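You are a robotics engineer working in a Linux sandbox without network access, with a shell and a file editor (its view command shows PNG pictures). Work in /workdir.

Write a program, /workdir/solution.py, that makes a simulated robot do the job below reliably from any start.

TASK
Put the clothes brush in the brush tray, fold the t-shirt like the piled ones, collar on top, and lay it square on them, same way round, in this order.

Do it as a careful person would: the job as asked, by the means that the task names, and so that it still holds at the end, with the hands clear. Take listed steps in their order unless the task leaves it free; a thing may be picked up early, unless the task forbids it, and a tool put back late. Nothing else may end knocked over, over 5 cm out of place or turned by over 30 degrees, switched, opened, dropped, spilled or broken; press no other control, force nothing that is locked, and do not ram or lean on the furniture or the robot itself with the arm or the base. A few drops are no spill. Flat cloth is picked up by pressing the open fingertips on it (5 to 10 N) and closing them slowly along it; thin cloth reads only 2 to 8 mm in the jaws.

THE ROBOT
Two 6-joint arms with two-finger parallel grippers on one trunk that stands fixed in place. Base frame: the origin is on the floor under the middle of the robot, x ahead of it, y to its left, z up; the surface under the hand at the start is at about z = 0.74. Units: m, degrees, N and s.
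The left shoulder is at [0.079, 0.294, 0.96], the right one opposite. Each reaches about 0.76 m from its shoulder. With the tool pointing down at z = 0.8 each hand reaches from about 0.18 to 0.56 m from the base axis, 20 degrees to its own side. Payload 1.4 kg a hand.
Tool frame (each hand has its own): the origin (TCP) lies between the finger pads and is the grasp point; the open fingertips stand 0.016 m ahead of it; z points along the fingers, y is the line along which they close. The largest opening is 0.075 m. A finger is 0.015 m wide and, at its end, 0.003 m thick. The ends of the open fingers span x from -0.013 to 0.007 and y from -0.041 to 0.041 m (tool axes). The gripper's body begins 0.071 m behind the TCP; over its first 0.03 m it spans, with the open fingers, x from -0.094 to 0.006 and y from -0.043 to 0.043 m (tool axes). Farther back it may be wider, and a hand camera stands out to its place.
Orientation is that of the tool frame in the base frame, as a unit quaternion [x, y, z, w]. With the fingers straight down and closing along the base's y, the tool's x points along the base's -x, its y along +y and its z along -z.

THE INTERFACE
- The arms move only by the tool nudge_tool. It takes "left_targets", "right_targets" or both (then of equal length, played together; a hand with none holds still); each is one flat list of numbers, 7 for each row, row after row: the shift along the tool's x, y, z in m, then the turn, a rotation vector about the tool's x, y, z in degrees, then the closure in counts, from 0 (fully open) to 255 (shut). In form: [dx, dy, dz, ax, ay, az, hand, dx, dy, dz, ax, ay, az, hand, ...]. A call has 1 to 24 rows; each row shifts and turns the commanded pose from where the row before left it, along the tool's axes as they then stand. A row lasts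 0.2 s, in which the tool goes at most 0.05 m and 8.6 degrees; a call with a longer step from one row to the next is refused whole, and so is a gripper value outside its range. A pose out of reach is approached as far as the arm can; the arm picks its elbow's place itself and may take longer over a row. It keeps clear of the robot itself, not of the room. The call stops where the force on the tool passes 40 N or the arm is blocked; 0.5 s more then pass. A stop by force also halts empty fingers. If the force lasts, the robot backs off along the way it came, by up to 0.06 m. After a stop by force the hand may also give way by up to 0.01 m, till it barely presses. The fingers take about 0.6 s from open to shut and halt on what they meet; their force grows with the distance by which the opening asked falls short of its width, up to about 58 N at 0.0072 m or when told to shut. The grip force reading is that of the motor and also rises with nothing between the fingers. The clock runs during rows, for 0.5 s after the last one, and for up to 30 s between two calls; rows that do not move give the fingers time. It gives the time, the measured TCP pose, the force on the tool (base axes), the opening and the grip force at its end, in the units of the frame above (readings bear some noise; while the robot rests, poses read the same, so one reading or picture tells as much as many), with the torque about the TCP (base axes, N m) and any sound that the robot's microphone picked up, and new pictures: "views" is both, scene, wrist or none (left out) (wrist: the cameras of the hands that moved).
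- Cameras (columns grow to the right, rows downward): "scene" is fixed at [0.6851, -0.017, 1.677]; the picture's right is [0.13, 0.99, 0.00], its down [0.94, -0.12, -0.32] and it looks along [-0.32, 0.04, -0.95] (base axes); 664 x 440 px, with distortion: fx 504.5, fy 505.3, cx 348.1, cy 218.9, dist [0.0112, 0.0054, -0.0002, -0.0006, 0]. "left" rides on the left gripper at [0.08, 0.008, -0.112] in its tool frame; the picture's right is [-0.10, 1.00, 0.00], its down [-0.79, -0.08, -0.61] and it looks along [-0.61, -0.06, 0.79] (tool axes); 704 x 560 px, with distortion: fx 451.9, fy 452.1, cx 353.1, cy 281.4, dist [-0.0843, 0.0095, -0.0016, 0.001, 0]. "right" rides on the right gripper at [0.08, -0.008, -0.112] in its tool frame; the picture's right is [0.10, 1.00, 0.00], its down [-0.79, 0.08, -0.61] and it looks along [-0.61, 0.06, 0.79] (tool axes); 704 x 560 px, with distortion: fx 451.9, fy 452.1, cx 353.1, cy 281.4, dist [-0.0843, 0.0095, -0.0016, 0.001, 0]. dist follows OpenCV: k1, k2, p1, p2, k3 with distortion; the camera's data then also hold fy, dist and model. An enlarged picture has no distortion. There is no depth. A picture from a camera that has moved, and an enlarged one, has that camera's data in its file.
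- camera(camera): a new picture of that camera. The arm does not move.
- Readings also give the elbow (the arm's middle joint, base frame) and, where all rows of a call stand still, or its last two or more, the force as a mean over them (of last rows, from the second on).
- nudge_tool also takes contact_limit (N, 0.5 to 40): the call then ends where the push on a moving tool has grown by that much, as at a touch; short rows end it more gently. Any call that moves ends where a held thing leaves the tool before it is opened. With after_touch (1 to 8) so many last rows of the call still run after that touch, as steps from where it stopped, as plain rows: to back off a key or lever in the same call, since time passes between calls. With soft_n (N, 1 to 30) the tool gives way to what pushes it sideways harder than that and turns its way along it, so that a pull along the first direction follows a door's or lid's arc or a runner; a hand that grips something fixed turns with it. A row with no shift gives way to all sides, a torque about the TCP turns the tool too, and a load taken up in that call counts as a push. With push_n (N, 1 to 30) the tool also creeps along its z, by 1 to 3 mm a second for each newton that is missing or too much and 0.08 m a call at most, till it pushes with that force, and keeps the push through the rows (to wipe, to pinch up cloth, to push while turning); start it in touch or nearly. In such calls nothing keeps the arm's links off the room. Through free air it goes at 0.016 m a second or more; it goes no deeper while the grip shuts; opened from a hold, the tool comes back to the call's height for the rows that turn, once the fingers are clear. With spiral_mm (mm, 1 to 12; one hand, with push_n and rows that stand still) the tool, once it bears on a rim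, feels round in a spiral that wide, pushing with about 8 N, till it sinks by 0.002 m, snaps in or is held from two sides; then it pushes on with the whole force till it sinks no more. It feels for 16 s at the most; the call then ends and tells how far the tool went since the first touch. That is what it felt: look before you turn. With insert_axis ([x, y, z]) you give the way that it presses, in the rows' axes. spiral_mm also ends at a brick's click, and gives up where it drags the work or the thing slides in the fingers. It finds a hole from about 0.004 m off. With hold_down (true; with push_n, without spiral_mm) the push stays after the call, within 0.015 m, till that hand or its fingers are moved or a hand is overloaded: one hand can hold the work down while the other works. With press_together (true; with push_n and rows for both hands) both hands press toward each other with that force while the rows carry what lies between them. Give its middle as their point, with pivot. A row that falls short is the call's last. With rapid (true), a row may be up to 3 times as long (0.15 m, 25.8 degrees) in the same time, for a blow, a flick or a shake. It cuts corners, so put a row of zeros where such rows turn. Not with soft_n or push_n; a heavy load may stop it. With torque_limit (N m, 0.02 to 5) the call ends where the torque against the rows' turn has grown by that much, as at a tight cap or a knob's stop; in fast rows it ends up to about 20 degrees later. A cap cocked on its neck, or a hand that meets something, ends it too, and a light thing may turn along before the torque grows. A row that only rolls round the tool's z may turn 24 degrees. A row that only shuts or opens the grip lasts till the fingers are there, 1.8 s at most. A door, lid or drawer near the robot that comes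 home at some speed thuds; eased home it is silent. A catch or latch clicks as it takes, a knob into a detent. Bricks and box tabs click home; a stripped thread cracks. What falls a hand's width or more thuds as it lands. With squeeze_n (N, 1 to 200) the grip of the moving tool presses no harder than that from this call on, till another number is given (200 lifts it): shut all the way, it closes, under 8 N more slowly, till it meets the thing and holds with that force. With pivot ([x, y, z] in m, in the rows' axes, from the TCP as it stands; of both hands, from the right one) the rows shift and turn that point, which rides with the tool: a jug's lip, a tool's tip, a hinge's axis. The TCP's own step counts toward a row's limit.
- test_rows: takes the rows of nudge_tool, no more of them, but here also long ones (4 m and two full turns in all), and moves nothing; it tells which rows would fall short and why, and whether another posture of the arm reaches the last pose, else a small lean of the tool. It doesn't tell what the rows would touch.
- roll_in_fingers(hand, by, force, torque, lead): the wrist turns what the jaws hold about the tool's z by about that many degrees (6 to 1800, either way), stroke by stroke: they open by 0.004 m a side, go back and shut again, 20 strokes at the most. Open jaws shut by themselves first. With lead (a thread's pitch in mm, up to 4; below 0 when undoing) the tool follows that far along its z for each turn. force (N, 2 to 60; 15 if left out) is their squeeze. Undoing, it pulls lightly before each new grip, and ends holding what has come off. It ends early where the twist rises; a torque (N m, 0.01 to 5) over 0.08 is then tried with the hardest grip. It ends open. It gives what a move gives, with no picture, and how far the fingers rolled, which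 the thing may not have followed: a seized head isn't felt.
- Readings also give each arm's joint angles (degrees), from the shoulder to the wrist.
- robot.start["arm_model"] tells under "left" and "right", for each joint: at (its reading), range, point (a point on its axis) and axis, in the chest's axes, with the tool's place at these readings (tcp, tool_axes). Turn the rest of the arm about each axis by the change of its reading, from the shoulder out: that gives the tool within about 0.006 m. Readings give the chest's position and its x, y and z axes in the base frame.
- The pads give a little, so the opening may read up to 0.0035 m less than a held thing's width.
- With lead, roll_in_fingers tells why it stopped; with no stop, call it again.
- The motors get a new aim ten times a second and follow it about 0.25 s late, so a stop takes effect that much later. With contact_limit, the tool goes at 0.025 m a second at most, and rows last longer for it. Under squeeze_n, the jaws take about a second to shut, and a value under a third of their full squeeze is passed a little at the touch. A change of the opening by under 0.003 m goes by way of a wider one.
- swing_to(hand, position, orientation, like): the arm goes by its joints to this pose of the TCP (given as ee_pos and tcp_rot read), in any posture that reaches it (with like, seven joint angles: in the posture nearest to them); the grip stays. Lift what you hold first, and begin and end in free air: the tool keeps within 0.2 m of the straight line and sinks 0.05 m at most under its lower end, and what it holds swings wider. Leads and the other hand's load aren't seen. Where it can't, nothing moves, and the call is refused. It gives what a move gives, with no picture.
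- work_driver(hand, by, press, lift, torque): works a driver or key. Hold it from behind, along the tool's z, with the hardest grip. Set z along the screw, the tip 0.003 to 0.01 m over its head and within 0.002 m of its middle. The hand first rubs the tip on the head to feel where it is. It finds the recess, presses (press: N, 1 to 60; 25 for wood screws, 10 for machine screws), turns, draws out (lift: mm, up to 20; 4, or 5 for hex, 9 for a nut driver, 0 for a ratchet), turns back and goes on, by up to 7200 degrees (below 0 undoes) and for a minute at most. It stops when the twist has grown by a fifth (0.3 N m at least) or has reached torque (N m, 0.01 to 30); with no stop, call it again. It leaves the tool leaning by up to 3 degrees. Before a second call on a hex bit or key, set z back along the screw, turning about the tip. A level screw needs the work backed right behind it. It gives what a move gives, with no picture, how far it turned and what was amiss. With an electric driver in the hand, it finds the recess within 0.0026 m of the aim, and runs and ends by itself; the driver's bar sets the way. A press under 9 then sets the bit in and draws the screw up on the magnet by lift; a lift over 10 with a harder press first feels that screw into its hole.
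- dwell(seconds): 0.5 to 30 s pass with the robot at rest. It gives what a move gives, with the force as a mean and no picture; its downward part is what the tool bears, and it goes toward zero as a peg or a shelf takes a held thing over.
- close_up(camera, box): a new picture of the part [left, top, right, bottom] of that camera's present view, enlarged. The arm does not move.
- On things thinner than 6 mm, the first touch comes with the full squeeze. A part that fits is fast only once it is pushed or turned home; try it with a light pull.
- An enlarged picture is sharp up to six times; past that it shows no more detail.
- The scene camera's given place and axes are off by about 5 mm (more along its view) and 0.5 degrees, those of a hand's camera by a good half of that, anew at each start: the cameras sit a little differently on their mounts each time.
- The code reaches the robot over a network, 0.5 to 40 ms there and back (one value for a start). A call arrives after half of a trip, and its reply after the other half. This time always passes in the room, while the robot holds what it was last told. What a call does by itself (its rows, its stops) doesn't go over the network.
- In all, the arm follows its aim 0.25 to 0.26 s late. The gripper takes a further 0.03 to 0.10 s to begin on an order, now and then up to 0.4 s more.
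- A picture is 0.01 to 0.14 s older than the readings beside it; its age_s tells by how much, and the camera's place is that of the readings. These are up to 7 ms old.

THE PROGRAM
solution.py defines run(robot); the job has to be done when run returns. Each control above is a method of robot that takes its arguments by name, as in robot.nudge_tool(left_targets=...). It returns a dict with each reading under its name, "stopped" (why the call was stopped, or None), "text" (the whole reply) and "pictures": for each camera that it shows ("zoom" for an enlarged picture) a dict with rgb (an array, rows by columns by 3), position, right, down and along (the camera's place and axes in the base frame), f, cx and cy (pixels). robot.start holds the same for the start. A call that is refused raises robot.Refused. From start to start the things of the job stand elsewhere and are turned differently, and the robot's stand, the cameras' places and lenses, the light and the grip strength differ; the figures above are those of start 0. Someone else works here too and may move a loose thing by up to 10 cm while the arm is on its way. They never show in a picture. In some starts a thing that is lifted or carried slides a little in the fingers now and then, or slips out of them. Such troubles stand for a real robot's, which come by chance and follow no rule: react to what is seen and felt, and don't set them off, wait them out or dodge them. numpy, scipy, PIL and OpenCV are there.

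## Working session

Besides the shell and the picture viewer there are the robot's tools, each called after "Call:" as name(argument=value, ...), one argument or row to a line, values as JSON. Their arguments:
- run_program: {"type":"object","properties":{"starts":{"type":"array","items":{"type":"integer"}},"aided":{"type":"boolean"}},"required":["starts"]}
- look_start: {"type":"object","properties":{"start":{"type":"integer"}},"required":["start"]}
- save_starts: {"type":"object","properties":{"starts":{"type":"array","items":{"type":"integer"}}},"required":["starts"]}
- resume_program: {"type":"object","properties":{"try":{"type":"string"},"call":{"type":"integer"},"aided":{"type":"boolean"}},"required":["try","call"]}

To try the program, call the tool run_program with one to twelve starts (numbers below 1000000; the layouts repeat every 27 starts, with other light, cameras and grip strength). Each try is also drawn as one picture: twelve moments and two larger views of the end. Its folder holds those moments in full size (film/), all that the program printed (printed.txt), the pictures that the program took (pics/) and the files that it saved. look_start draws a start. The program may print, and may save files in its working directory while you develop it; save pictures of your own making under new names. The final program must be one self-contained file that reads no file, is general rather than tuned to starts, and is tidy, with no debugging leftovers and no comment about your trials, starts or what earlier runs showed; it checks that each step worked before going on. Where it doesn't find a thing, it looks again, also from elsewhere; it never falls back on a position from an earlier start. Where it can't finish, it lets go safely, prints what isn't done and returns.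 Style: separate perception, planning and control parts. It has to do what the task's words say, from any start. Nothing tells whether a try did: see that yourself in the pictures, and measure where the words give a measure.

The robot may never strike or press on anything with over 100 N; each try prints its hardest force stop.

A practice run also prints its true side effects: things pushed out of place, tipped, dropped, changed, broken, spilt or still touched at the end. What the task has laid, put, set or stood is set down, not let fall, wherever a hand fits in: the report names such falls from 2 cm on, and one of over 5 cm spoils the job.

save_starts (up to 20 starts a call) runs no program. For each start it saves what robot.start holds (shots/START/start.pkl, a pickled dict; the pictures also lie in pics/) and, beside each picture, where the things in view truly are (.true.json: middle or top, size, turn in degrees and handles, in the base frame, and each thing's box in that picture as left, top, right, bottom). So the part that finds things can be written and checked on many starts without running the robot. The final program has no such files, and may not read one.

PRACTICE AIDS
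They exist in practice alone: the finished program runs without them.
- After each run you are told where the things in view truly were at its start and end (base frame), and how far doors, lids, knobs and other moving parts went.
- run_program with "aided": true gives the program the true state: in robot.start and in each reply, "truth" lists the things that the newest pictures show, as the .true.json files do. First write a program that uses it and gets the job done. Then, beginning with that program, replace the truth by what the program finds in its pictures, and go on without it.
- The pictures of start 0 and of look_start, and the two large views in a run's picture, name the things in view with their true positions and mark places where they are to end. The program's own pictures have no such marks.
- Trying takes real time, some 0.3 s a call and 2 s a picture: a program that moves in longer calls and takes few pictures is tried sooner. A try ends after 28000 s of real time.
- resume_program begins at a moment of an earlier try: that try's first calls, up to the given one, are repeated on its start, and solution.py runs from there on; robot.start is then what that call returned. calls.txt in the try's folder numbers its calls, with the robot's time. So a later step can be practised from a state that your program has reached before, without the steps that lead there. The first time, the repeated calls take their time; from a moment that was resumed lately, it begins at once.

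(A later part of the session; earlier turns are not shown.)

```bash
cd /workdir; cat src/2_plan.py src/3_ctl.py
```

```text
# ---------------------------------------------------------------- planning

class Arm:
    """Closed-form inverse kinematics of one arm, from the model the robot gives."""

    MARGINS = np.array([(5, 5, 36, 6, 5, 4), (5, 5, 5, 6, 5, 4)])   # free at each range's ends

    def __init__(self, model, chest):
        self.turning = [i for i, axis in enumerate(model["axis"]) if any(axis)]
        self.at, self.range, points, axes = (np.array(model[key], float)[self.turning]
                                             for key in ("at", "range", "point", "axis"))
        self.errors = np.zeros(6)
        self.base, shoulder, elbow, knuckle, tilt, roll = points + chest
        tcp, rot = model["tcp"] + chest, np.array(model["tool_axes"]).T
        wrist = roll + axes[5] * ((tilt - roll) @ axes[5])
        out = unit((wrist - self.base) * FLAT)
        across = np.cross(UP, out)
        self.wrist = rot.T @ (wrist - tcp)
        self.shoulder = complex((shoulder - self.base) @ out, shoulder[2] - self.base[2])
        self.upper, self.fore, self.palm = (
            np.linalg.norm(np.cross(b - a, axis)) for a, b, axis in
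            ((shoulder, elbow, across), (elbow, knuckle, across), (knuckle, wrist, axes[4])))
        self.signs = np.sign((axes * [UP, -across, -across, -across, out, rot[:, 2]]).sum(1))
        self.zero = self.at - self.signs * self.link_angles(tcp, rot)

    def link_angles(self, pos, rot):
        """Each link's angle to the one before it; the elbow is straight for a pose too far."""
        wrist = pos + rot @ self.wrist - self.base
        out = unit(wrist * FLAT)
        x, y, z = np.moveaxis((np.cross(UP, out)[..., None] * rot).sum(-2), -1, 0)
        pitch = np.arctan2((rot[..., 2] * out).sum(-1), -rot[..., 2, 2])
        span = ((wrist * out).sum(-1) + 1j * wrist[..., 2] - self.shoulder
                + self.palm * 1j * np.exp(1j * pitch))
        cosine = (self.upper ** 2 + abs(span) ** 2 - self.fore ** 2) / (2 * self.upper * abs(span))
        upper = np.angle(span) + np.arccos(np.clip(cosine, -1, 1))
        fore = np.angle(span - self.upper * np.exp(1j * upper))
        return np.degrees(np.stack([np.arctan2(out[..., 1], out[..., 0]), upper, fore - upper,
                                    pitch - fore, np.arcsin(z.clip(-1, 1)), np.arctan2(x, y)], -1))

    def joints(self, pos, rot):
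        return self.zero + self.signs * self.link_angles(pos, rot)

    def displacement(self, pos, rot, errors):
        """The motion from a read pose to the true one.

        `errors` holds how far the wrist's three joints are off, then how far the TCP is.
        """
        across = np.cross(UP, unit((pos + rot @ self.wrist - self.base) * FLAT))
        axes = np.array([across, unit(np.cross(across, rot[:, 2])), rot[:, 2]])
        return rigid(errors[:3] @ axes, pos, errors[3:])

    def true_pose(self, pos, rot):
        motion = self.displacement(pos, rot, self.errors)
        return moved(motion, pos), motion[:3, :3] @ rot

    def command_for(self, pos, rot):
        """The pose to ask for so that the tool truly gets to this one."""
        motion = self.displacement(pos, rot, -self.errors)
        return moved(motion, pos), motion[:3, :3] @ rot

    def allows(self, joints):
        return np.all((joints > self.range[:, 0] + self.MARGINS[0])
                      & (joints < self.range[:, 1] - self.MARGINS[1]), axis=-1)

    def reaches(self, pos, rot):
        return self.allows(self.joints(*self.command_for(pos, rot)))

    def azimuth(self, pos):
        return heading_of(pos - self.base)

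    def within_reach(self, pos, rot):
        """The orientation nearest to `rot` that the arm can take at `pos`."""
        if self.reaches(pos, rot):
            return rot
        turns, tilts = deviations()
        options = turns @ rot @ tilts
        motion = self.displacement(pos, rot, -self.errors)
        possible = self.allows(self.joints(moved(motion, pos), motion[:3, :3] @ options))
        if not possible.any():
            raise Failed(f"the place {np.round(pos, 2)} is out of reach")
        return options[possible.argmax()]


@functools.cache
def deviations():
    """Turns about the vertical and tilts of the tool; those that spoil a grasp least come first."""
    angles = corners(range(-40, 41, 5), range(-60, 61, 3), range(-48, 49, 3))
    angles = angles[np.argsort(angles ** 2 @ (2, 1, 3))]
    return (Rotation.from_rotvec(angles[:, :1] * UP, degrees=True).as_matrix(),
            Rotation.from_euler("YX", angles[:, 1:], degrees=True).as_matrix())


Waypoint = namedtuple("Waypoint", "pos rot gap", defaults=(None, None, None))


def lookout(arm, spot):
    """A pose from which the hand's camera has a clear view of a spot on the table."""
    azimuth = arm.azimuth(spot)
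    distance = np.linalg.norm((spot - arm.base) * FLAT)
    reach = np.clip(distance - 0.06, 0.26, 0.47)
    lean = np.degrees(np.arctan2(distance - reach + 0.08, 0.32)) - 22
    return at_height(arm.base + reach * towards(azimuth), 0.95), tool(azimuth, lean)


class Hold(namedtuple("Hold", "yaw lean side")):
    """How the hand stands to the brush, in the angles of `tool`."""

    @classmethod
    def of(cls, rot):
        yaw, side, pitch = Rotation.from_matrix(rot @ tool(0)).as_euler("ZXY", degrees=True)
        return cls(yaw, -pitch, side)

    @property
    def rot(self):
        return tool(*self)

    @property
    def height(self):
        """Of the TCP, with the pads on the brush's back and the lower finger off the table."""
        return BRUSH_TOP - 0.004 + 0.015 * abs(np.sin(np.radians(self.side)))

    def over(self, place, first):
        """Where the TCP belongs for the brush, picked up with `first`, to settle at `place`."""
        roll = np.radians(self.side - first.side)
        return place.at(z=self.height) - 0.02 * np.sin(roll) * towards(self.yaw + 90)


def possible_hold(arm, place, yaw, lean, sides):
    """The hold at `place` with the first of these sideways tilts that the arm can take, or None."""
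    for side in sides:
        hold = Hold(wrapped(yaw), lean, side)
        if all(arm.reaches(place.at(z=hold.height + lift), hold.rot) for lift in (0, 0.05)):
            return hold
    return None


def plan_set_down(arm, target, first):
    """Cost and hold for standing a brush, picked up with `first`, lengthwise at `target`."""
    sides = sorted(range(-48, 49, 4), key=lambda side: abs(side - first.side / 2))
    options = []
    for flip, askew, pitch in itertools.product((0, 180), (0, -10, 10), (0, -8, 8)):
        hold = possible_hold(arm, target, target.heading + flip + askew, first.lean + pitch, sides)
        if hold:
            options.append(((hold.side - first.side) ** 2 / 15 + hold.side ** 2 / 60
                            + 0.7 * abs(askew) + abs(pitch), hold))
    return min(options, default=(np.inf, None))


def plan_pick(arm, brush, target):
    """The hold for picking the brush up that suits the target too; None if there is none."""
    sides = sorted(range(-24, 25, 4), key=abs)
    options = []
    for lean, flip in itertools.product((0, 10, 20, 30), (0, 180)):
        hold = possible_hold(arm, brush, brush.heading + flip, lean, sides)
        cost = plan_set_down(arm, target, hold)[0] if hold else np.inf
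        if np.isfinite(cost):
            options.append((cost + hold.side ** 2 / 15 + 0.1 * lean, hold))
    return min(options, default=(np.inf, None))[1]


def carry_path(arm, start, end, first, last, pile):
    """A low path from one hold to another; it bows away from the pile, or else rises over it."""
    path = []
    for share in np.linspace(0, 1, 7):
        pos = at_height(start + share * (end - start), CARRY)
        pos[0] += np.sin(np.pi * share) * 0.3 * max(0.0, end[0] - start[0])
        if np.all(np.abs(pile.local(pos)) < 0.19):
            pos[2] += PILE_TOP - TRAY_TOP
        hold = Hold(*np.add(first, share * np.subtract(last, first)))
        path.append(Waypoint(pos, arm.within_reach(pos, hold.rot)))
    return path


# How an edge of cloth is pinched: the jaws' opening, how far outside the edge the outer finger
# comes down, the tilt that puts that finger lower, the share of its way that the inner finger
# is spared, and how thick the edge is.
Style = namedtuple("Style", "gap clear dip scoop thickness")
CUFF_PINCH = Style(0.035, 0.005, 2, 0.0, 0.004)
SIDE_PINCH = Style(0.03, 0.002, 2, 0.0, 0.008)
HEM_PINCH = Style(0.038, 0.01, 8, 0.6, 0.008)
FOLD_PINCH = Style(0.045, 0.012, 12, 0.7, 0.02)


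class Pinch(namedtuple("Pinch", "edge inward rot style")):
    """A point of an edge of cloth, the way from it into the cloth, and the tool's orientation."""

    @classmethod
    def plan(cls, arm, edge, inward, rot, style):
        rot = turn_about(np.cross(inward, UP), style.dip) @ rot
        pinch = cls(at_height(edge, TABLE), inward, rot, style)
        return pinch._replace(rot=arm.within_reach(pinch.tcp, rot))

    @property
    def tcp(self):
        """Where the TCP is when the outer fingertip stands on the table."""
        closing = self.rot[:, 1] * np.sign(self.rot[:, 1] @ self.inward)
        fingertip = self.edge - self.style.clear * self.inward
        return fingertip - TIP * self.rot[:, 2] + self.style.gap / 2 * closing


def clear_of_stand(tip, yaw):
    """An orientation that leans back near the robot, to keep the hand's camera off its stand."""
    return tool(yaw, np.interp(tip[0], (0.22, 0.32), (-33, 0)))


def arc_path(arm, start, tip, rot, height):
    """An arc from the waypoint `start` that ends with the fingertips at `tip`."""
    end = tip - TIP * arm.within_reach(tip + TIP * UP, rot)[:, 2]
    path = []
    for share in np.linspace(0, 1, 7)[1:]:
        pos = (start.pos + (end - start.pos) * (1 - np.cos(np.pi * share)) / 2
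               + height * np.sin(np.pi * share) * UP)
        path.append(Waypoint(pos, arm.within_reach(pos, between(start.rot, rot, share))))
    return path


def plan_tuck(arm, patch, shirt):
    """How to fold in the part that sticks out most at a side; None if none does by much.

    Gives the pinch, and the end of the fingertips' arc with their orientation and its height.
    """
    aheads, lefts = shirt.local(patch.points)
    corner = abs(lefts).argmax()
    if abs(lefts[corner]) < HALF_WIDTH + 0.02:
        return None
    side, at_hem = np.sign(lefts[corner]), aheads[corner] < 0.1
    ahead = max(aheads[corner], 0.012) + (0.022 if at_hem else 0.0)
    half, further = (patch.extent(shirt.at(ahead + more), side * shirt.left) for more in (0, 0.06))
    slant = np.degrees(np.arctan2(half - further, 0.06)).clip(0, 30) if at_hem else 0.0
    edge = shirt.at(ahead, side * half)
    yaw = shirt.heading - side * slant
    pinch = Pinch.plan(arm, edge, towards(yaw - side * 90), clear_of_stand(edge, yaw), SIDE_PINCH)
    way = 1.4 * (half - HALF_WIDTH) + 0.005
    if at_hem:
        ahead = min(ahead, 0.042)
    tip = shirt.at(ahead, side * (half - 0.015 - way), TABLE + 0.015)
    rot = clear_of_stand(tip, shirt.heading + side * slant / 2)
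    return pinch, tip, rot, 0.02 + 0.33 * way


def facing(side, heading):
    """How the hand on this side holds a cross edge of the shirt: leaning towards the other hand."""
    return tool(heading - 90 * side, 23)


def paired_path(arm, side, left, stations):
    """One hand's part in carrying a cross edge through stations (place, distance ahead, height)."""
    path = []
    for place, ahead, z in stations:
        pos = place.at(ahead, left, z)
        path.append(Waypoint(pos, arm.within_reach(pos, facing(side, place.heading))))
    return path


def slide_path(arm, start, way, turn=0.0):
    """The way of a hand that takes cloth along by pressing on it, and turns it meanwhile."""
    yaw = arm.azimuth(start) - 0.42 * turn if turn else 0.0
    lean = np.interp(np.linalg.norm((start + way - arm.base) * FLAT), (0.46, 0.6), (0, 30))
    return [Waypoint(pos, arm.within_reach(pos, tool(yaw + share * turn, 0.0 if turn else lean)))
            for share in np.linspace(0, 1, 4) for pos in [start + share * way]]


# ----------------------------------------------------------------- control

class Hand:
    """One hand: where it is and where it has been told to go (its aim).

    Both are true poses; the robot's readings and commands differ by the arm's errors.
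    """

    def __init__(self, name, start):
        self.name = name
        self.side = 1 if name == "left" else -1
        self.arm = Arm(start["arm_model"][name], vec(*start["chest position"]))
        self.read(start)
        self.aim = Waypoint(self.pos, self.rot, min(self.gap, FULL_GAP))

    def read(self, reply):
        self.reading = (vec(*reply[f"{self.name}_ee_pos"]),
                        Rotation.from_quat(reply[f"{self.name}_tcp_rot"]).as_matrix())
        self.gap = reply[f"{self.name}_finger_gap"]
        self.elbow = vec(*reply[f"{self.name}_elbow"])
        self.pos, self.rot = self.arm.true_pose(*self.reading)

    def allow_for(self, errors):
        """From now on, reckon with these errors of the arm."""
        command = self.arm.command_for(*self.aim[:2])
        self.arm.errors = errors
        self.aim = Waypoint(*self.arm.true_pose(*command), self.aim.gap)
        self.pos, self.rot = self.arm.true_pose(*self.reading)

    def allowing_for_lag(self, target):
        """The aim that brings the hand to `target`, going by how it trails its aim now."""
        return target + np.clip(0.8 * (self.aim.pos - self.pos), -0.012, 0.012)

    def shifted_to(self, pos, gap=None):
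        """The waypoint at `pos` that turns the hand as little as its reach allows."""
        return Waypoint(pos, self.arm.within_reach(pos, self.aim.rot), gap)

    def row_to(self, pose):
        """The nudge_tool row from the aim to `pose`, which becomes the aim."""
        start, axes = self.arm.command_for(*self.aim[:2])
        end, rot = self.arm.command_for(*pose[:2])
        row = [*axes.T @ (end - start), *turn_between(axes, rot),
               round(255 * (1 - pose.gap / FULL_GAP))]
        self.aim = pose
        return [float(value) for value in row]

    def gripper_parts(self):
        """Corners of convex parts that cover the fingers and the gripper's front."""
        parts = [corners((-0.09, 0.006), (-0.05, 0.05), (-0.066, -0.09))]
        for side in (-1, 1):
            face = side * (self.gap / 2 - 0.001)
            parts.append(np.vstack([
                corners((-0.013, 0.007), (face, face + side * 0.005), [TIP]),
                corners((-0.035, 0.012), (face, face + side * 0.028), [-0.055]),
                corners((-0.06, 0.006), (face, face + side * 0.028), [-0.075])]))
        return [self.pos + part @ self.rot.T for part in parts]

    def arm_parts(self):
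        """The same for the rest of the hand, its camera and the arm."""
        parts = [corners((-0.095, 0.01), (-0.05, 0.05), (-0.07, -0.27)),
                 corners((0.0, 0.11), (-0.025, 0.025), (-0.09, -0.15))]
        parts = [self.pos + part @ self.rot.T for part in parts]
        joints = [self.arm.base, self.elbow, self.pos + self.rot @ (self.arm.wrist * 1.4)]
        cube = corners(*[(-0.04, 0.04)] * 3)
        return parts + [np.vstack([a + cube, b + cube]) for a, b in itertools.pairwise(joints)]


class Rig:
    """Moves both hands and takes the pictures."""

    def __init__(self, robot):
        self.robot = robot
        self.left, self.right = Hand("left", robot.start), Hand("right", robot.start)
        self.hands = (self.left, self.right)
        self.scene_correction = np.eye(4)

    def read(self, reply):
        for hand in self.hands:
            hand.read(reply)
        return reply

    def look(self, through=None):
        """A view from the camera of the hand `through`, or else from the scene camera."""
        name = through.name if through else "scene"
        obstacles = []
        for hand in self.hands:
            obstacles += hand.gripper_parts() + ([] if hand is through else hand.arm_parts())
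        correction = (through.arm.displacement(*through.reading, through.arm.errors) if through
                      else self.scene_correction)
        return View(self.robot.camera(camera=name)["pictures"][name], correction, obstacles)

    def move(self, paths, step=0.04, hold=0, **options):
        """Take the hands through their waypoints together; False if they were stopped."""
        poses = {hand: [hand.aim] for hand in paths}
        for waypoints in zip(*paths.values()):
            legs = {}
            for hand, waypoint in zip(paths, waypoints):
                start = poses[hand][-1]
                end = Waypoint(*(old if new is None else new for old, new in zip(start, waypoint)))
                legs[hand] = (start, end)
            count = 1 + int(max(max(np.linalg.norm(end.pos - start.pos) / step,
                                    np.linalg.norm(turn_between(start.rot, end.rot)) / 7.5)
                                for start, end in legs.values()))
            for hand, (start, end) in legs.items():
                poses[hand] += [Waypoint(start.pos + share * (end.pos - start.pos),
                                         between(start.rot, end.rot, share),
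                                         start.gap + share * (end.gap - start.gap))
                                for share in np.arange(1, count + 1) / count]
        poses = {hand: path[1:] + path[-1:] * hold for hand, path in poses.items()}
        for first in range(0, max(map(len, poses.values())), 24):
            rows = {f"{hand.name}_targets": [value for pose in path[first:first + 24]
                                             for value in hand.row_to(pose)]
                    for hand, path in poses.items()}
            reply = self.read(self.robot.nudge_tool(**rows, **options))
            if reply["stopped"] or any(np.linalg.norm(hand.pos - hand.aim.pos) > 0.05
                                       for hand in paths):
                for hand in paths:
                    hand.aim = Waypoint(hand.pos, hand.rot, hand.aim.gap)
                return False
        return True

    def press(self, paths, force, step=0.04):
        """Follow the paths while pushing down on the table with `force`."""
        down = unit(sum(-hand.aim.rot[2] for hand in paths))
        done = self.move(paths, step, push_n=force, insert_axis=down.tolist())
        for hand in paths:
            hand.aim = hand.aim._replace(pos=at_height(hand.aim.pos, hand.pos[2]))
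        return done

    def set_gap(self, hands, gap, **options):
        self.move({hand: [Waypoint(gap=gap)] for hand in hands}, **options)

    def fly(self, hand, pos, rot):
        """Swing an empty hand through free air; this also resets its aim exactly."""
        rot = hand.arm.within_reach(pos, rot)
        command = hand.arm.command_for(pos, rot)
        like = np.zeros(7)
        like[hand.arm.turning] = hand.arm.joints(*command)
        try:
            self.read(self.robot.swing_to(
                hand=hand.name, position=command[0].tolist(), like=like.tolist(),
                orientation=Rotation.from_matrix(command[1]).as_quat().tolist()))
            hand.aim = Waypoint(pos, rot, hand.aim.gap)
        except self.robot.Refused:
            self.move({hand: [Waypoint(pos, rot)]})
        if np.linalg.norm(hand.pos - pos) > 0.04:
            hand.aim = Waypoint(hand.pos, hand.rot, hand.aim.gap)
            raise Failed(f"the {hand.name} arm was stopped on its way")

    def rise(self, hands, height=0.88):
        """Take hands straight up, clear of everything on the table."""
        targets = {hand: at_height(hand.aim.pos, height)
                   for hand in hands if hand.aim.pos[2] < height}
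        if targets:
            self.move({hand: [hand.shifted_to(pos)] for hand, pos in targets.items()})

    def unhand(self, hand):
        """Let go of the brush and draw the fingers back along their length.

        On the way, the lower finger of a tilted hand stands the brush up on its bristles.
        """
        self.set_gap([hand], 0.05, hold=1, squeeze_n=200)
        _, closing, along = hand.aim.rot.T
        aside = hand.aim.pos + 0.05 * closing[2] * closing
        gap = min(0.06 + 0.025 * abs(closing[2]), FULL_GAP)
        for pos, step in ((aside, 0.005), (aside - 0.06 * along, 0.02)):
            self.move({hand: [hand.shifted_to(pos, gap)]}, step)

    def park(self, *hands):
        """Take hands out to their sides, where they hide nothing from the scene camera."""
        self.rise(hands)
        for hand in hands:
            spot = vec(0.24, hand.side * 0.54, 0.95)
            if np.linalg.norm(hand.pos - spot) > 0.03:
                self.fly(hand, spot, tool(hand.side * 45, 10))

    def look_at(self, spot):
        """A view of a spot on the table from the nearer hand, which is then parked again."""
        hand = self.left if spot[1] > 0 else self.right
        self.fly(hand, *lookout(hand.arm, spot))
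        view = self.look(hand)
        self.park(hand)
        return view

    def touch_down(self, targets):
        """Take hands slowly down to these points, and press on till they sink no further."""
        for lift in (0.018, 0.006):
            self.move({hand: [Waypoint(hand.allowing_for_lag(target + lift * UP))]
                       for hand, target in targets.items()}, step=0.008)
        for _ in range(4):
            heights = {hand: hand.pos[2] for hand in targets}
            self.press({hand: [Waypoint()] * 4 for hand in targets}, PRESS)
            if all(heights[hand] - hand.pos[2] < 0.005 for hand in targets):
                break

    def pinch(self, pinches):
        """Take an edge of cloth with each of the hands; False, with open hands, if one misses."""
        for hand, pinch in pinches.items():
            self.fly(hand, pinch.tcp + vec(0.03, 0, 0.08) - 0.07 * pinch.rot[:, 2], pinch.rot)
        self.move({hand: [Waypoint(pinch.tcp + (0.03 + pinch.style.thickness) * UP, pinch.rot,
                                   pinch.style.gap)] for hand, pinch in pinches.items()})
        pinches = {hand: self.sharpen(hand, pinch) for hand, pinch in pinches.items()}
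        self.touch_down({hand: pinch.tcp for hand, pinch in pinches.items()})
        paths = {}
        for hand, (_, inward, _, style) in pinches.items():
            paths[hand] = [Waypoint()] * 4 + [
                Waypoint(hand.aim.pos + share * style.scoop * style.gap / 2 * inward,
                         gap=(1 - share) * style.gap) for share in (0.25, 0.5, 0.75, 1, 1)]
        self.press(paths, PRESS)
        if self.holding(pinches):
            return True
        self.release(pinches)
        return False

    def slide(self, hand, path):
        """Press the open fingertips on the cloth under the start of the path, and follow it."""
        first = path[0]
        self.fly(hand, first.pos + 0.12 * UP, first.rot)
        self.move({hand: [Waypoint(first.pos + 0.035 * UP, gap=0.06)]})
        self.touch_down({hand: first.pos})
        offset = hand.aim.pos - first.pos
        self.press({hand: [Waypoint()] * 3
                    + [Waypoint(pos + offset, rot) for pos, rot, _ in path[1:]]}, 5, 0.008)
        self.park(hand)

    def sharpen(self, hand, pinch):
        """The pinch, moved to where the hand's own camera shows the edge."""
        along = np.linspace(-0.016, 0.016, 9)[:, None] * np.cross(UP, pinch.inward)
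        points = pinch.edge + along + pinch.style.thickness / 2 * UP
        offsets = find_edges(self.look(hand), points, pinch.inward, 0.035)
        if np.isfinite(offsets).sum() < 3:
            return pinch
        return pinch._replace(edge=pinch.edge + np.nanmedian(offsets) * pinch.inward)

    @staticmethod
    def holding(hands):
        return all(hand.gap > CLOTH_GAP for hand in hands)

    def release(self, hands):
        """Let go of cloth and take the hands away."""
        self.set_gap(hands, 0.028, hold=1)
        self.rise(hands, max(hand.aim.pos[2] for hand in hands) + 0.07)
        self.park(*hands)

    def lower(self, hand):
        """Take a hand down till it, or what it holds, touches something."""
        pos = at_height(hand.aim.pos, BRUSH_TOP)
        self.move({hand: [hand.shifted_to(pos)]}, contact_limit=12)

    def let_go(self):
        """Set down whatever the hands hold, and take them away."""
        with contextlib.suppress(Failed, self.robot.Refused):
            for hand in self.hands:
                if hand.aim.gap == 0 and self.holding([hand]):
                    self.lower(hand)
        with contextlib.suppress(Failed, self.robot.Refused):
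            self.set_gap(self.hands, 0.06, hold=1, squeeze_n=200)
            self.park(*self.hands)
```

```bash
cd /workdir; cat src/4_job.py; cat dev/build.sh; cat /tmp/x_brush.py; cat /tmp/x_g.py
```

```text
# ------------------------------------------------------------------- steps

class Job:
    """The steps of the task, and what has been seen of the things so far."""

    # Where each hand studies the flat shirt from: (towards the collar, to the left, yaw).
    STUDY = dict(left=((0.2, 0.2, 25), (0.24, -0.08, -25), (0.1, 0.13, -90)),
                 right=((0.1, -0.15, 90), (0.18, -0.26, 25), (0.36, -0.36, 75)))

    def __init__(self, robot):
        self.rig = Rig(robot)
        self.brush = self.tray = self.pile = self.shirt = self.packet = None

    # Looking

    def locate(self, name, shape, near, span, swing):
        """Find a thing with the scene camera, or else from above it with a hand's camera."""
        middle = shape.outline(near)[0].mean(0)
        for shift in (None, (0, 0), (0.1, 0), (-0.1, 0), (0, 0.15), (0, -0.15)):
            view = self.rig.look_at(middle + vec(*shift, 0)) if shift else self.rig.look()
            place = self.find(shape, view, near, span, swing)
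            if place:
                return place
        raise Failed(f"the {name} was not found")

    def find(self, shape, view, *where):
        if shape is BRUSH:      # the print on the pile has the colour of wood
            view.hide(PILE.outline(self.pile)[0])
        return shape.find(view, *where)

    def observe(self, centre):
        """The cloth round `centre`; the hands' cameras add what the scene camera misses."""
        views = [self.rig.look()]
        patch = Patch(views, centre)
        while len(views) < 4 and (len(patch.unseen) > 12 or not len(patch.points)):
            gap = patch.unseen.mean(0) if len(patch.unseen) else centre
            views.append(self.rig.look_at(gap))
            patch = Patch(views, centre)
        if len(patch.points) < 1000:
            raise Failed("the t-shirt was not found")
        return patch

    def survey(self):
        self.rig.park(*self.rig.hands)
        self.shirt = self.locate("t-shirt", SHIRT, Place(0.25, 0.2, 0), 0.12, 30)
        self.calibrate()
        self.pile = self.locate("pile", PILE, Place(0.38, -0.24, 0), 0.18, 30)
        self.tray = self.locate("tray", TRAY, Place(0.62, -0.22, 90), 0.2, 90)
        self.brush = self.locate("brush", BRUSH, Place(0.48, 0.1, 0), 0.25, 90)

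    def calibrate(self):
        """Learn how the hands and the scene camera are off, from views of the flat shirt."""
        rig = self.rig
        view = rig.look()
        eye = view.eye
        shots = [Shot(view, lambda errors: rigid(errors[12:15], eye, errors[15:18]))]
        parts = {rig.left: slice(0, 6), rig.right: slice(6, 12)}
        for hand, part in parts.items():
            for ahead, left, yaw in self.STUDY[hand.name]:
                rig.fly(hand, self.shirt.at(ahead, left, 0.92), tool(self.shirt.heading + yaw, 10))
                shots.append(Shot(rig.look(hand), lambda errors, arm=hand.arm, pose=hand.reading,
                                  part=part: arm.displacement(*pose, errors[part])))
            rig.park(hand)
        errors = calibrate(shots, self.shirt, 2 * HAND_SPREADS + SCENE_SPREADS)
        if errors is not None:
            rig.scene_correction = shots[0].correction(errors)
            for hand, part in parts.items():
                hand.allow_for(errors[part])

    # The brush

    def stow_brush(self):
        """Put the brush in its tray, again if it slips or the tray is moved meanwhile."""
        rig = self.rig
        for _ in range(6):
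            if plan_pick(rig.right.arm, self.brush, self.tray):
                self.carry_brush(rig.right, self.tray, is_tray=True)
            else:
                self.carry_brush(rig.left, Place(0.42, 0.04, 20), is_tray=False)
            rig.park(*rig.hands)
            self.tray = self.locate("tray", TRAY, self.tray, 0.15, 90)
            self.brush = self.locate("brush", BRUSH, Place(0.52, -0.06, 0), 0.36, 90)
            ahead, left = self.tray.local(self.brush.at())
            if (abs(ahead) < 0.04 and abs(left) < 0.03
                    and abs(wrapped(self.brush.heading - self.tray.heading, 180)) < 28):
                return
        raise Failed("the brush did not stay in the tray")

    def carry_brush(self, hand, target, is_tray):
        """Take the brush to the tray, or to a place from which the other hand can."""
        rig = self.rig
        first = self.pick_brush(hand, target)
        if not first:
            return
        above_hold = hand.pos[2] - first.height
        hold, path = first, []
        for _ in range(5):
            if not path:
                last = plan_set_down(hand.arm, target, first)[1]
                if not last:
                    raise Failed("the tray is out of reach")
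                end = last.over(target, first)
                path = carry_path(hand.arm, hand.aim.pos, end, hold, last, self.pile)
            leg, path = path[:4], path[4:]
            if not rig.move({hand: leg}) or hand.gap < 0.025:
                break
            seen = TRAY.follow(rig.look(), target) if is_tray else target
            if seen is not target:
                target, hold, path = seen, Hold.of(hand.aim.rot), []
            elif not path:
                rig.move({hand: [Waypoint(hand.allowing_for_lag(end + 0.03 * UP), last.rot)]})
                end = hand.allowing_for_lag(end + (above_hold - 0.003) * UP)
                rig.move({hand: [Waypoint(end)]}, step=0.015)
                break
        else:
            rig.lower(hand)
        rig.unhand(hand)

    def pick_brush(self, hand, target):
        """Take the brush across its back; gives the hold, or None if it was missed."""
        rig = self.rig
        brush, hold = self.sight_brush(hand, target)
        if not brush:
            return None
        grip = brush.at(z=hold.height)
        rot = hand.arm.within_reach(grip, hold.rot)
        if rig.move({hand: [Waypoint(hand.allowing_for_lag(grip - 0.03 * rot[:, 2]), rot, 0.064),
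                            Waypoint(hand.allowing_for_lag(grip))]}, step=0.02):
            rig.set_gap([hand], 0.0, hold=2, squeeze_n=20)
            if hand.gap > 0.025:
                return hold
        rig.set_gap([hand], 0.06, squeeze_n=200)
        return None

    def sight_brush(self, hand, target):
        """Hover before the brush till the hand's camera shows it where it was expected.

        Gives its place as that hand sees it, and the hold; (None, None) if it is lost.
        """
        rig, place = self.rig, self.brush
        for _ in range(3):
            hold = plan_pick(hand.arm, place, target)
            if not hold:
                break
            hover = place.at(z=hold.height + 0.01) - 0.05 * hold.rot[:, 2]
            rig.rise([hand])
            rig.fly(hand, at_height(hover, 0.9), hold.rot)
            rig.move({hand: [Waypoint(hover, hand.arm.within_reach(hover, hold.rot), FULL_GAP)]})
            seen = self.find(BRUSH, rig.look(hand), place, 0.13, 60)
            if not seen:
                break
            turned = seen.heading - place.heading
            if seen.distance(place) < 0.035 and abs(turned) < 12:
                # This slanting view tells small shifts along the brush poorly.
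                doubt = np.clip(place.local(seen.at())[0], -0.014, 0.014) * place.ahead
                return seen.shifted(-doubt), hold._replace(yaw=hold.yaw + turned)
            place = seen
        return None, None

    # Folding

    def fold_shirt(self):
        self.fold_sleeve(-1, SHIRT)
        self.fold_sleeve(1, SHIRT_LEFT)
        self.fold_hem(self.tuck_sides())

    def fold_sleeve(self, side, outline):
        """Fold one side in, by carrying its cuff over to the middle of the back."""
        rig, hand = self.rig, self.rig.left
        for attempt in range(4):
            shirt = self.shirt = self.locate("t-shirt", outline, self.shirt, 0.12, 20)
            yaw = shirt.heading + side * CUFF_SLANT
            style = CUFF_PINCH._replace(clear=CUFF_PINCH.clear - 0.006 * attempt)
            cuff = Pinch.plan(hand.arm, shirt.at(CUFF[0], side * CUFF[1]),
                              towards(yaw - side * 90), tool(yaw, 20), style)
            if rig.pinch({hand: cuff}):
                tip = shirt.at(CUFF[0] + 0.025, -side * 0.005, TABLE + 0.022)
                rot = tool(shirt.heading - side * CUFF_SLANT, 25)
                rig.move({hand: arc_path(hand.arm, hand.aim, tip, rot, 0.09)}, step=0.03)
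                rig.release([hand])
                if not rig.look().shows_cloth(cuff.edge + 0.02 * cuff.inward):
                    return
        raise Failed("a sleeve could not be folded in")

    def measure_strip(self):
        """The shirt with its sides folded in; its place is taken from its upper part."""
        shirt = self.shirt
        patch = self.observe(shirt.at(0.25, 0, TABLE + 0.008))
        middles = [(patch.extent(shirt.at(ahead), shirt.left)
                    - patch.extent(shirt.at(ahead), -shirt.left)) / 2
                   for ahead in np.arange(0.24, 0.44, 0.02)]
        hem = 0.1 - patch.extent(shirt.at(0.1), -shirt.ahead, 0.04)
        self.shirt = shirt.shifted(hem * shirt.ahead
                                   + np.clip(np.median(middles), -0.025, 0.025) * shirt.left)
        return patch

    def tuck_sides(self):
        """Slide the hem clear of the robot's stand; fold in what still sticks out at the sides."""
        rig, hand = self.rig, self.rig.left
        for _ in range(7):
            patch, shirt = self.measure_strip(), self.shirt
            if shirt.x < 0.245:
                way = (0.27 - shirt.x) * shirt.ahead
                rig.slide(hand, slide_path(hand.arm, shirt.at(0.38, 0, TABLE + 0.022), way))
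                continue
            tuck = plan_tuck(hand.arm, patch, shirt)
            if not tuck:
                return patch
            pinch, tip, rot, height = tuck
            if rig.pinch({hand: pinch}):
                rig.move({hand: arc_path(hand.arm, hand.aim, tip, rot, height)}, step=0.03)
                rig.release([hand])
        return self.measure_strip()

    def fold_hem(self, patch):
        """Lift the hem with both hands, which draws the collar into reach, and lay it on that."""
        rig = self.rig
        for _ in range(4):
            shirt, pinches = self.shirt, {}
            for hand in rig.hands:
                half = patch.extent(shirt.at(0.03), hand.side * shirt.left)
                inside = shirt.at(0.1, hand.side * np.clip(half - 0.02, 0.075, 0.095))
                edge = inside - patch.extent(inside, -shirt.ahead) * shirt.ahead
                pinches[hand] = Pinch.plan(hand.arm, edge, shirt.ahead,
                                           facing(hand.side, shirt.heading), HEM_PINCH)
            if rig.pinch(pinches):
                break
            patch = self.measure_strip()
        else:
            raise Failed("the hem could not be pinched")
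        lefts = {hand: shirt.local(hand.aim.pos)[1] for hand in rig.hands}
        lift = 0.255 - shirt.x
        self.carry_edge(lefts, [(shirt, lift, z) for z in (0.86, 0.96, 1.04)])
        neck = lift + 0.275
        points = np.array([shirt.at(neck, left) for left in np.linspace(-0.02, 0.02, 5)])
        offsets = find_edges(rig.look(), points, -shirt.ahead, 0.08)
        if np.isfinite(offsets).any():
            neck -= np.nanmedian(offsets)
        lefts = {hand: np.clip(left, -0.09, 0.09) for hand, left in lefts.items()}
        self.carry_edge(lefts, [(shirt, lift + 0.035, 0.96), (shirt, lift + 0.085, 0.895),
                                (shirt, neck - 0.085, 0.85), (shirt, neck, 0.795)])
        rig.release(rig.hands)
        self.packet = shirt.shifted((neck - 0.09) * shirt.ahead)
        length, width = self.measure_packet()[1:]
        if length > 0.33 or width > 0.3:
            raise Failed("the hem did not stay on the collar")

    def carry_edge(self, lefts, stations):
        """Carry an edge through the stations, each hand this far to their left."""
        paths = {hand: paired_path(hand.arm, hand.side, left, stations)
                 for hand, left in lefts.items()}
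        if not (self.rig.move(paths) and self.rig.holding(lefts)):
            raise Failed("the t-shirt was not carried to the end of its way")

    def measure_packet(self):
        """The folded shirt, its length and its width."""
        patch = self.observe(self.packet.at(z=TABLE + 0.014))
        self.packet, length, width = patch.rectangle(self.packet.heading)
        return patch, length, width

    # Stacking

    def stack_shirt(self):
        self.pile = self.locate("pile", PILE, self.pile, 0.132, 40)
        self.spin_packet()
        self.lay_packet()
        view = self.rig.look().hide(TRAY.outline(self.tray)[0])
        if overhang(view, self.pile).max() > 0.035:
            raise Failed("it stands out beyond the pile")

    def spin_packet(self):
        """Press on the packet and turn it on the table till its collar points at the robot."""
        rig, hand = self.rig, self.rig.left
        goal = Place(0.345, max(self.pile.y + 0.29, 0.06), 180)
        for _ in range(4):
            packet = self.packet
            turn = wrapped(goal.heading - packet.heading + 90) - 90
            if abs(turn) < 15 and packet.distance(goal) < 0.06:
                return
            rig.slide(hand, slide_path(hand.arm, packet.at(z=TABLE + 0.025),
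                                       goal.at() - packet.at(), turn + np.sign(turn) * 18))
            self.packet = goal
            self.measure_packet()
        raise Failed("the folded t-shirt did not turn round")

    def lay_packet(self):
        """Lift the packet by its fold and lay it over onto the pile, collar first."""
        rig = self.rig
        for _ in range(4):
            patch, length, width = self.measure_packet()
            packet, pinches = Place(*self.packet[:2], self.packet.heading - 180), {}
            for hand in rig.hands:
                half = patch.extent(packet.at(length / 2 - 0.03), hand.side * packet.left)
                inside = packet.at(0, hand.side * np.clip(half - 0.025, 0.07, 0.095))
                edge = inside + patch.extent(inside, packet.ahead) * packet.ahead
                pinches[hand] = Pinch.plan(hand.arm, edge, -packet.ahead,
                                           facing(hand.side, packet.heading), FOLD_PINCH)
            if rig.pinch(pinches):
                break
        else:
            raise Failed("the folded t-shirt could not be pinched")
        lefts = {hand: packet.local(hand.aim.pos)[1] + hand.side * 0.002 for hand in rig.hands}
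        high = PILE_TOP + length + 0.03
        self.carry_edge(lefts, [(packet, length / 2 - 0.03, 0.86), (packet, 0.07, 0.96),
                                (packet, 0.07, high - 0.01)])
        pile = self.pile = PILE.follow(rig.look(), self.pile)
        far = length / 2 + 0.003
        self.carry_edge(lefts, [(pile, far, high)])
        self.carry_edge(lefts, [(pile, far - length * back, PILE_TOP + length * up) for back, up in
                                ((0, 0.92), (0.2, 0.7), (0.55, 0.42), (0.86, 0.16))])
        rig.release(rig.hands)


def run(robot):
    job = Job(robot)
    steps = [("putting the brush in its tray", job.stow_brush),
             ("folding the t-shirt", job.fold_shirt),
             ("laying it square on the pile", job.stack_shirt)]
    try:
        job.survey()
        while steps:
            steps[0][1]()
            del steps[0]
    except (Failed, robot.Refused) as trouble:
        print(f"Not done: {', '.join(name for name, _ in steps)} ({trouble}).")
        job.rig.let_go()
#!/bin/bash
# build.sh [extra files appended before the debug wrapper]; "final" builds the plain program
cd /workdir
if [ "$1" = final ]; then cat src/[0-9]_*.py > solution.py; else cat src/[0-9]_*.py "$@" dev/dbg.py > solution.py; fi
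python3 -m py_compile solution.py && wc -l solution.py
_pp=plan_pick
def plan_pick(arm,b,t):
    r=_pp(arm,b,t); print('     plan_pick',r and np.round(r), r and np.round(plan_set_down(arm,t,r)[1])); return r
def experiment(robot):
    job=Job(robot); job.survey(); job.stow_brush()
def experiment(robot):
    r=robot.r; s=robot.start; R=Rotation.from_quat(s['right_tcp_rot']).as_matrix(); up=R.T@UP
    def rows(*spec): return [float(x) for dz,g in spec for x in (*(up*dz),0,0,0,g)]
    def show(tag,rep):
        c=r.camera(camera='scene'); T={t['name']:t for t in c['truth']}
        b=T.get('clothes brush',{}); sh=T['purple t-shirt']
        _b.print(tag,rep['clock'],rep['right_ee_pos'],rep['right_finger_gap'],rep['right_grasp_force'],rep['stopped'],b.get('centre'),b.get('tilt'),sh['centre'],sh['lies_open'])
    deeper,squeeze,wait=VARIANT
    if deeper: show('down',r.nudge_tool(right_targets=rows((-deeper,37))))
    show('lift',r.nudge_tool(right_targets=rows(*[(0.001,255)]*wait,(0.003,255),(0.004,255),(0.008,255),(0.015,255),(0.015,255)),squeeze_n=squeeze))
```

```bash
cd /workdir; cat /tmp/r2.py; python3 /tmp/r2.py 2>&1 | tail -32; cat dev/dbg.py; cat dev/sum.sh
```

```text
exec(open('/workdir/dev/off.py').read())
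st=pickle.load(open('/workdir/shots/0/start.pkl','rb'))
class R: start=st
rig=Rig(R); rng=np.random.default_rng(0)
for s in (0,3,4,7,12,15,18,20,21,25,26):
    t=things(s); b=Place(*t['brush']['centre'][:2],t['brush']['yaw']); tr=Place(*t['tray']['c'],t['tray']['yaw']); o=''
    for k in range(12):
        rig.right.arm.errors=rng.normal(size=6)*HAND_SPREADS*(k>0)
        t0=time.time(); h=plan_pick(rig.right.arm,b,tr); dt=time.time()-t0
        if not h: o+=' none'; continue
        c,l=plan_set_down(rig.right.arm,tr,h)
        o+=' %d/%d/%d'%(round(wrapped(h.yaw-b.heading,180)),h.side,l.side-h.side)
    print(s,b,o,'%.1fs'%dt)
0 (0.470 0.140 -25.0)  0/-20/-4 0/-20/0 0/24/-32 0/-20/0 0/-20/0 0/-24/0 0/-20/-4 0/-16/0 0/-16/0 0/-24/-4 0/-20/-4 0/-16/-4 0.2s
3 (0.470 0.140 -25.0)  0/-20/0 0/-20/0 0/20/4 0/-20/0 0/16/8 0/20/4 0/24/4 0/-16/0 0/-20/0 0/24/4 0/-16/0 0/24/4 0.1s
4 (0.520 0.090 -25.0)  0/16/20 0/24/16 0/20/20 0/20/20 0/16/16 0/20/16 0/-20/-20 0/-24/-16 0/20/12 0/24/16 0/-20/-16 0/20/16 0.2s
7 (0.517 0.097 -12.0)  0/16/-20 0/16/-20 0/16/-24 0/24/-36 0/8/-4 0/16/-24 0/12/-12 0/20/-28 0/16/-20 0/4/-8 0/12/-12 0/16/-20 0.1s
12 (0.470 0.140 -25.0)  0/-20/8 0/20/-4 0/16/0 0/-20/8 0/-16/8 0/-24/8 0/-16/8 0/16/0 0/-20/8 0/-16/8 0/12/-4 0/12/-4 0.1s
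15 (0.470 0.140 -25.0)  0/-20/8 0/16/-12 0/16/-8 0/20/-12 0/20/-8 0/16/-8 0/12/-8 0/20/-12 0/-20/8 0/-20/8 0/20/-4 0/20/-4 0.1s
18 (0.470 0.140 -25.0)  0/-20/0 0/16/0 0/-16/0 0/-20/4 0/20/0 0/-24/4 0/20/-4 0/20/0 0/16/0 0/20/0 0/-20/0 0/-24/0 0.1s
20 (0.520 0.090 -25.0)  0/-20/0 0/16/8 0/12/4 0/20/8 0/16/8 0/16/0 0/16/4 0/16/8 0/-20/0 0/16/0 0/16/8 0/16/8 0.1s
21 (0.468 0.157 -9.0)  0/16/-8 0/20/-12 0/20/-12 0/16/-8 0/20/-12 0/16/-8 0/20/-12 0/16/-8 0/20/-12 0/24/-12 0/12/-8 0/20/-12 0.0s
25 (0.522 0.094 -7.0)  0/16/4 0/12/4 0/20/4 0/12/8 0/12/4 0/12/8 0/12/4 0/12/8 0/16/4 0/24/4 0/12/8 0/16/4 0.1s
26 (0.470 0.140 -25.0)  0/-20/8 0/-24/8 0/20/-8 0/20/-8 0/20/-4 0/-16/8 0/16/-8 0/-20/8 0/24/-8 0/-20/8 0/20/-8 0/16/-4 0.1s
# debugging wrapper appended to the program in development runs
import time as _time, pickle as _pickle, builtins as _b, traceback as _tb
_log=open('log.txt','w')
def print(*a,**k): _b.print(*a,file=_log,flush=True)
np.set_printoptions(precision=3,suppress=True,linewidth=200,legacy='1.25')
Place.__repr__=lambda s:'(%.3f %.3f %.1f)'%tuple(s)
class _Spy:
    def __init__(s,r): s.r=r; s.start=r.start; s.Refused=r.Refused; s.n=0; s.t0=_time.time(); s.truth=r.start.get('truth'); s.rig=None; s.last={}
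    def __getattr__(s,k):
        f=getattr(s.r,k)
        def g(**kw):
            import sys
            fr=sys._getframe(1); names=[]
            while fr and len(names)<5:
                if fr.f_code.co_name not in('<dictcomp>','<listcomp>','run','_run','g','move','_newlook','look'): names.append(fr.f_code.co_name)
                if fr.f_code.co_name=='run': break
                fr=fr.f_back
            try: r=f(**kw)
            except s.Refused as e: print('   REFUSED',k,e); raise
            s.n+=1; s.raw=r.get('truth')
            if k in('camera','close_up'):
                print(f"[{s.n}] cam {kw.get('camera')} <{'<'.join(names[:3])}")
                if r.get('truth'):
                    for t in r['truth']:
                        key=t['name']
                        if key.startswith('folded') and t['centre'][2]<0.785 or 'centre' not in t: continue
                        val=str({a:b for a,b in t.items() if a in('centre','yaw','tilt','corners','neck','top_z')})
                        if s.last.get(key)!=val: print('        TRUE',key,val); s.last[key]=val
            else:
                line=f"[{s.n}] {k[:5]} <{'<'.join(names[:3])} t={r.get('clock')} real={_time.time()-s.t0:.0f} {r['stopped'] or ''}"
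                for h in s.rig.hands:
                    if h.name+'_targets' in kw or kw.get('hand')==h.name:
                        p=vec(*r[h.name+'_ee_pos']); R=Rotation.from_quat(r[h.name+'_tcp_rot']).as_matrix()
                        a,aR=(vec(*kw['position']),Rotation.from_quat(kw['orientation']).as_matrix()) if k=='swing_to' else h.arm.command_for(*h.aim[:2])
                        line+=f"\n       {h.name[0]} {moved(h.arm.displacement(p,R,h.arm.errors),p)} e{np.round((p-a)*1000).astype(int)} a{np.linalg.norm(turn_between(R,aR)):.0f} F{np.round(r[h.name+'_contact_force']).astype(int)} gap {r[h.name+'_finger_gap']}"
                ex=[l for l in r['text'].split('\n') if not l.startswith(('left_','right_','chest','clock','left joints','right joints'))]
                print(line,*ex,flush=True)
            return r
        return g
_look=Rig.look; _views=[]
def _newlook(s,*a,**k):
    v=_look(s,*a,**k); import pickle
    v.n=s.robot.n; v.name=a[0].name if a and a[0] else 'scene'; v.truth=dict(s.robot.last)
    hid=np.isnan(v.maps['cloth'])
    v.draw=v.picture['rgb'].copy(); v.draw[cv2.morphologyEx(hid.astype('u1'),cv2.MORPH_GRADIENT,np.ones((2,2)))>0]=(255,255,0)
    pickle.dump(dict(picture=v.picture,hidden=np.packbits(hid),truth=s.robot.raw,hands={h.name:(h.pos,h.rot,h.gap) for h in s.hands},readings={h.name:h.reading for h in s.hands},offsets={h.name:h.arm.errors for h in s.hands},model=s.robot.start.get('arm_model'),corr=(a[0].arm.displacement(*a[0].reading,a[0].arm.errors) if a and a[0] else s.scene_correction)),open(f'v{v.n:03d}_{v.name}.pkl','wb'))
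    _save(v); s.lastview=v; return v
def _save(v):
    if hasattr(v,'draw'): cv2.imwrite(f'v{v.n:03d}_{v.name}.jpg',v.draw[...,::-1])
def _dots(v,pts,col,r=2):
    if not hasattr(v,'draw'): return
    c,w,a=v.project(np.array(pts,float).reshape(-1,3))
    for x,y,k in zip(c,w,a):
        if k: cv2.circle(v.draw,(int(round(x)),int(round(y))),r,col,-1)
    _save(v)
Rig.look=_newlook
_fit=Shape.fit
def _newfit(s,view,near,*a,**k):
    p,q=_fit(s,view,near,*a,**k); name=[n for n,o in globals().items() if o is s]
    print('     fit',*name,near,'->',p,'%.2f'%q)
    _dots(view,[p.at(w.real,w.imag,s.top) for w in s.points],(0,255,0),1)
    return p,q
Shape.fit=_newfit
_pinit=Patch.__init__
def _newpinit(s,views,centre):
    _pinit(s,views,centre); print('     patch',len(s.points),'unseen',len(s.unseen))
    if len(s.points): _dots(views[-1],s.points[cv2.convexHull(np.float32(s.points[:,:2]),returnPoints=False)[:,0]],(0,255,255),1)
Patch.__init__=_newpinit
def _wrap(owner,name,show):
    f=getattr(owner,name) if not isinstance(owner,dict) else owner[name]
    def g(*a,**k):
        r=f(*a,**k); print('     ',name,show(r,*a)); return r
    if isinstance(owner,dict): owner[name]=g
    else: setattr(owner,name,g)
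def _showsharp(r,rig,hand,pinch):
    v=rig.lastview; z=pinch.style.thickness/2*UP; al=np.linspace(-.016,.016,5)[:,None]*np.cross(UP,pinch.inward)
    _dots(v,pinch.edge+al+z,(255,0,0)); _dots(v,r.edge+al+z,(0,255,0))
    return '%s edge %s moved %.0f mm, hold %s'%(hand.name,r.edge,(r.edge-pinch.edge)@pinch.inward*1e3,np.round(Hold.of(r.rot)))
_wrap(Rig,'sharpen',_showsharp)
_wrap(globals(),'calibrate',lambda r,*a:r)
_wrap(globals(),'overhang',lambda r,*a:r)
_wrap(Patch,'rectangle',lambda r,*a:'%s %.3f x %.3f'%r)
_wrap(Job,'measure_strip',lambda r,j:'%s L %s R %s'%(j.shirt,*[[int(1e3*r.extent(j.shirt.at(u),s*j.shirt.left)) for u in (0.01,0.04,0.08,0.15,0.25,0.35,0.44)] for s in (1,-1)]))
_run=run; _init=Rig.__init__
def _newinit(s,robot): _init(s,robot); robot.rig=s
Rig.__init__=_newinit
def _checkpoint(name):
    f=getattr(Job,name)
    def g(job,*a,**k):
        n=job.rig.robot.n; print('=====',name,[x for x in a if isinstance(x,int)],'after call',n)
        state=dict({k:tuple(v) for k,v in vars(job).items() if isinstance(v,Place)},corr=job.rig.scene_correction,hands={h.name:(h.arm.errors,tuple(h.aim)) for h in job.rig.hands},n=n,model=job.rig.robot.start['arm_model'])
        _pickle.dump(state,open(f'state{n}.pkl','wb'))
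        return f(job,*a,**k)
    setattr(Job,name,g)
for _n in ('stow_brush','fold_sleeve','tuck_sides','fold_hem','stack_shirt','lay_packet','square_up'):
    if hasattr(Job,_n): _checkpoint(_n)
def _resume(robot,folder,n):
    st=_pickle.load(open(f'/workdir/runs/{folder}/state{n}.pkl','rb')); robot.n=n
    robot.start=dict(robot.start); robot.start.setdefault('arm_model',st['model']); robot.start.setdefault('chest position',[0,0,0.9599])
    for h in('left','right'):
        for k,v in (('_ee_pos',[0.24,0.54 if h=='left' else -0.54,0.95]),('_tcp_rot',[0,1,0,0]),('_finger_gap',0.03),('_elbow',[0,0.4 if h=='left' else -0.4,1.2])): robot.start.setdefault(h+k,v)
    job=Job(robot); job.rig.scene_correction=st['corr']
    for k,v in st.items():
        if isinstance(v,tuple): setattr(job,k,Place(*v))
    for h in job.rig.hands: h.allow_for(st['hands'][h.name][0]); h.aim=Waypoint(*st['hands'][h.name][1])
    return job
def run(robot):
    spy=_Spy(robot)
    try: globals().get('experiment',_run)(spy)
    except Exception:
        t=_tb.format_exc(); print(t); _b.print(t[-400:])
    _b.print(*[l for l in open('log.txt') if l.startswith('Not done')])
#!/bin/bash
# short account of each start of a try
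for d in /workdir/runs/$1_start*; do echo "## ${d##*_}"; awk '/^\[[0-9]+\]/{n=substr($1,2)+0} /measure_strip \(|rectangle|overhang|Not done|REFUSED|stopped in|Traceback|left the tool|slip/{s=$0; sub(/^ */,"",s); sub(/measure_strip/,"strip",s); gsub(/, /," ",s); if(s!=last)print n,substr(s,1,170); last=s} /<press<pinch/{p=1;o=n" pinch";next} p&&/gap/{match($0,/gap [0-9.]+/); o=o" "$1" "substr($0,RSTART+4,RLENGTH-4);next} p{print o;p=0}' $d/log.txt; done
```

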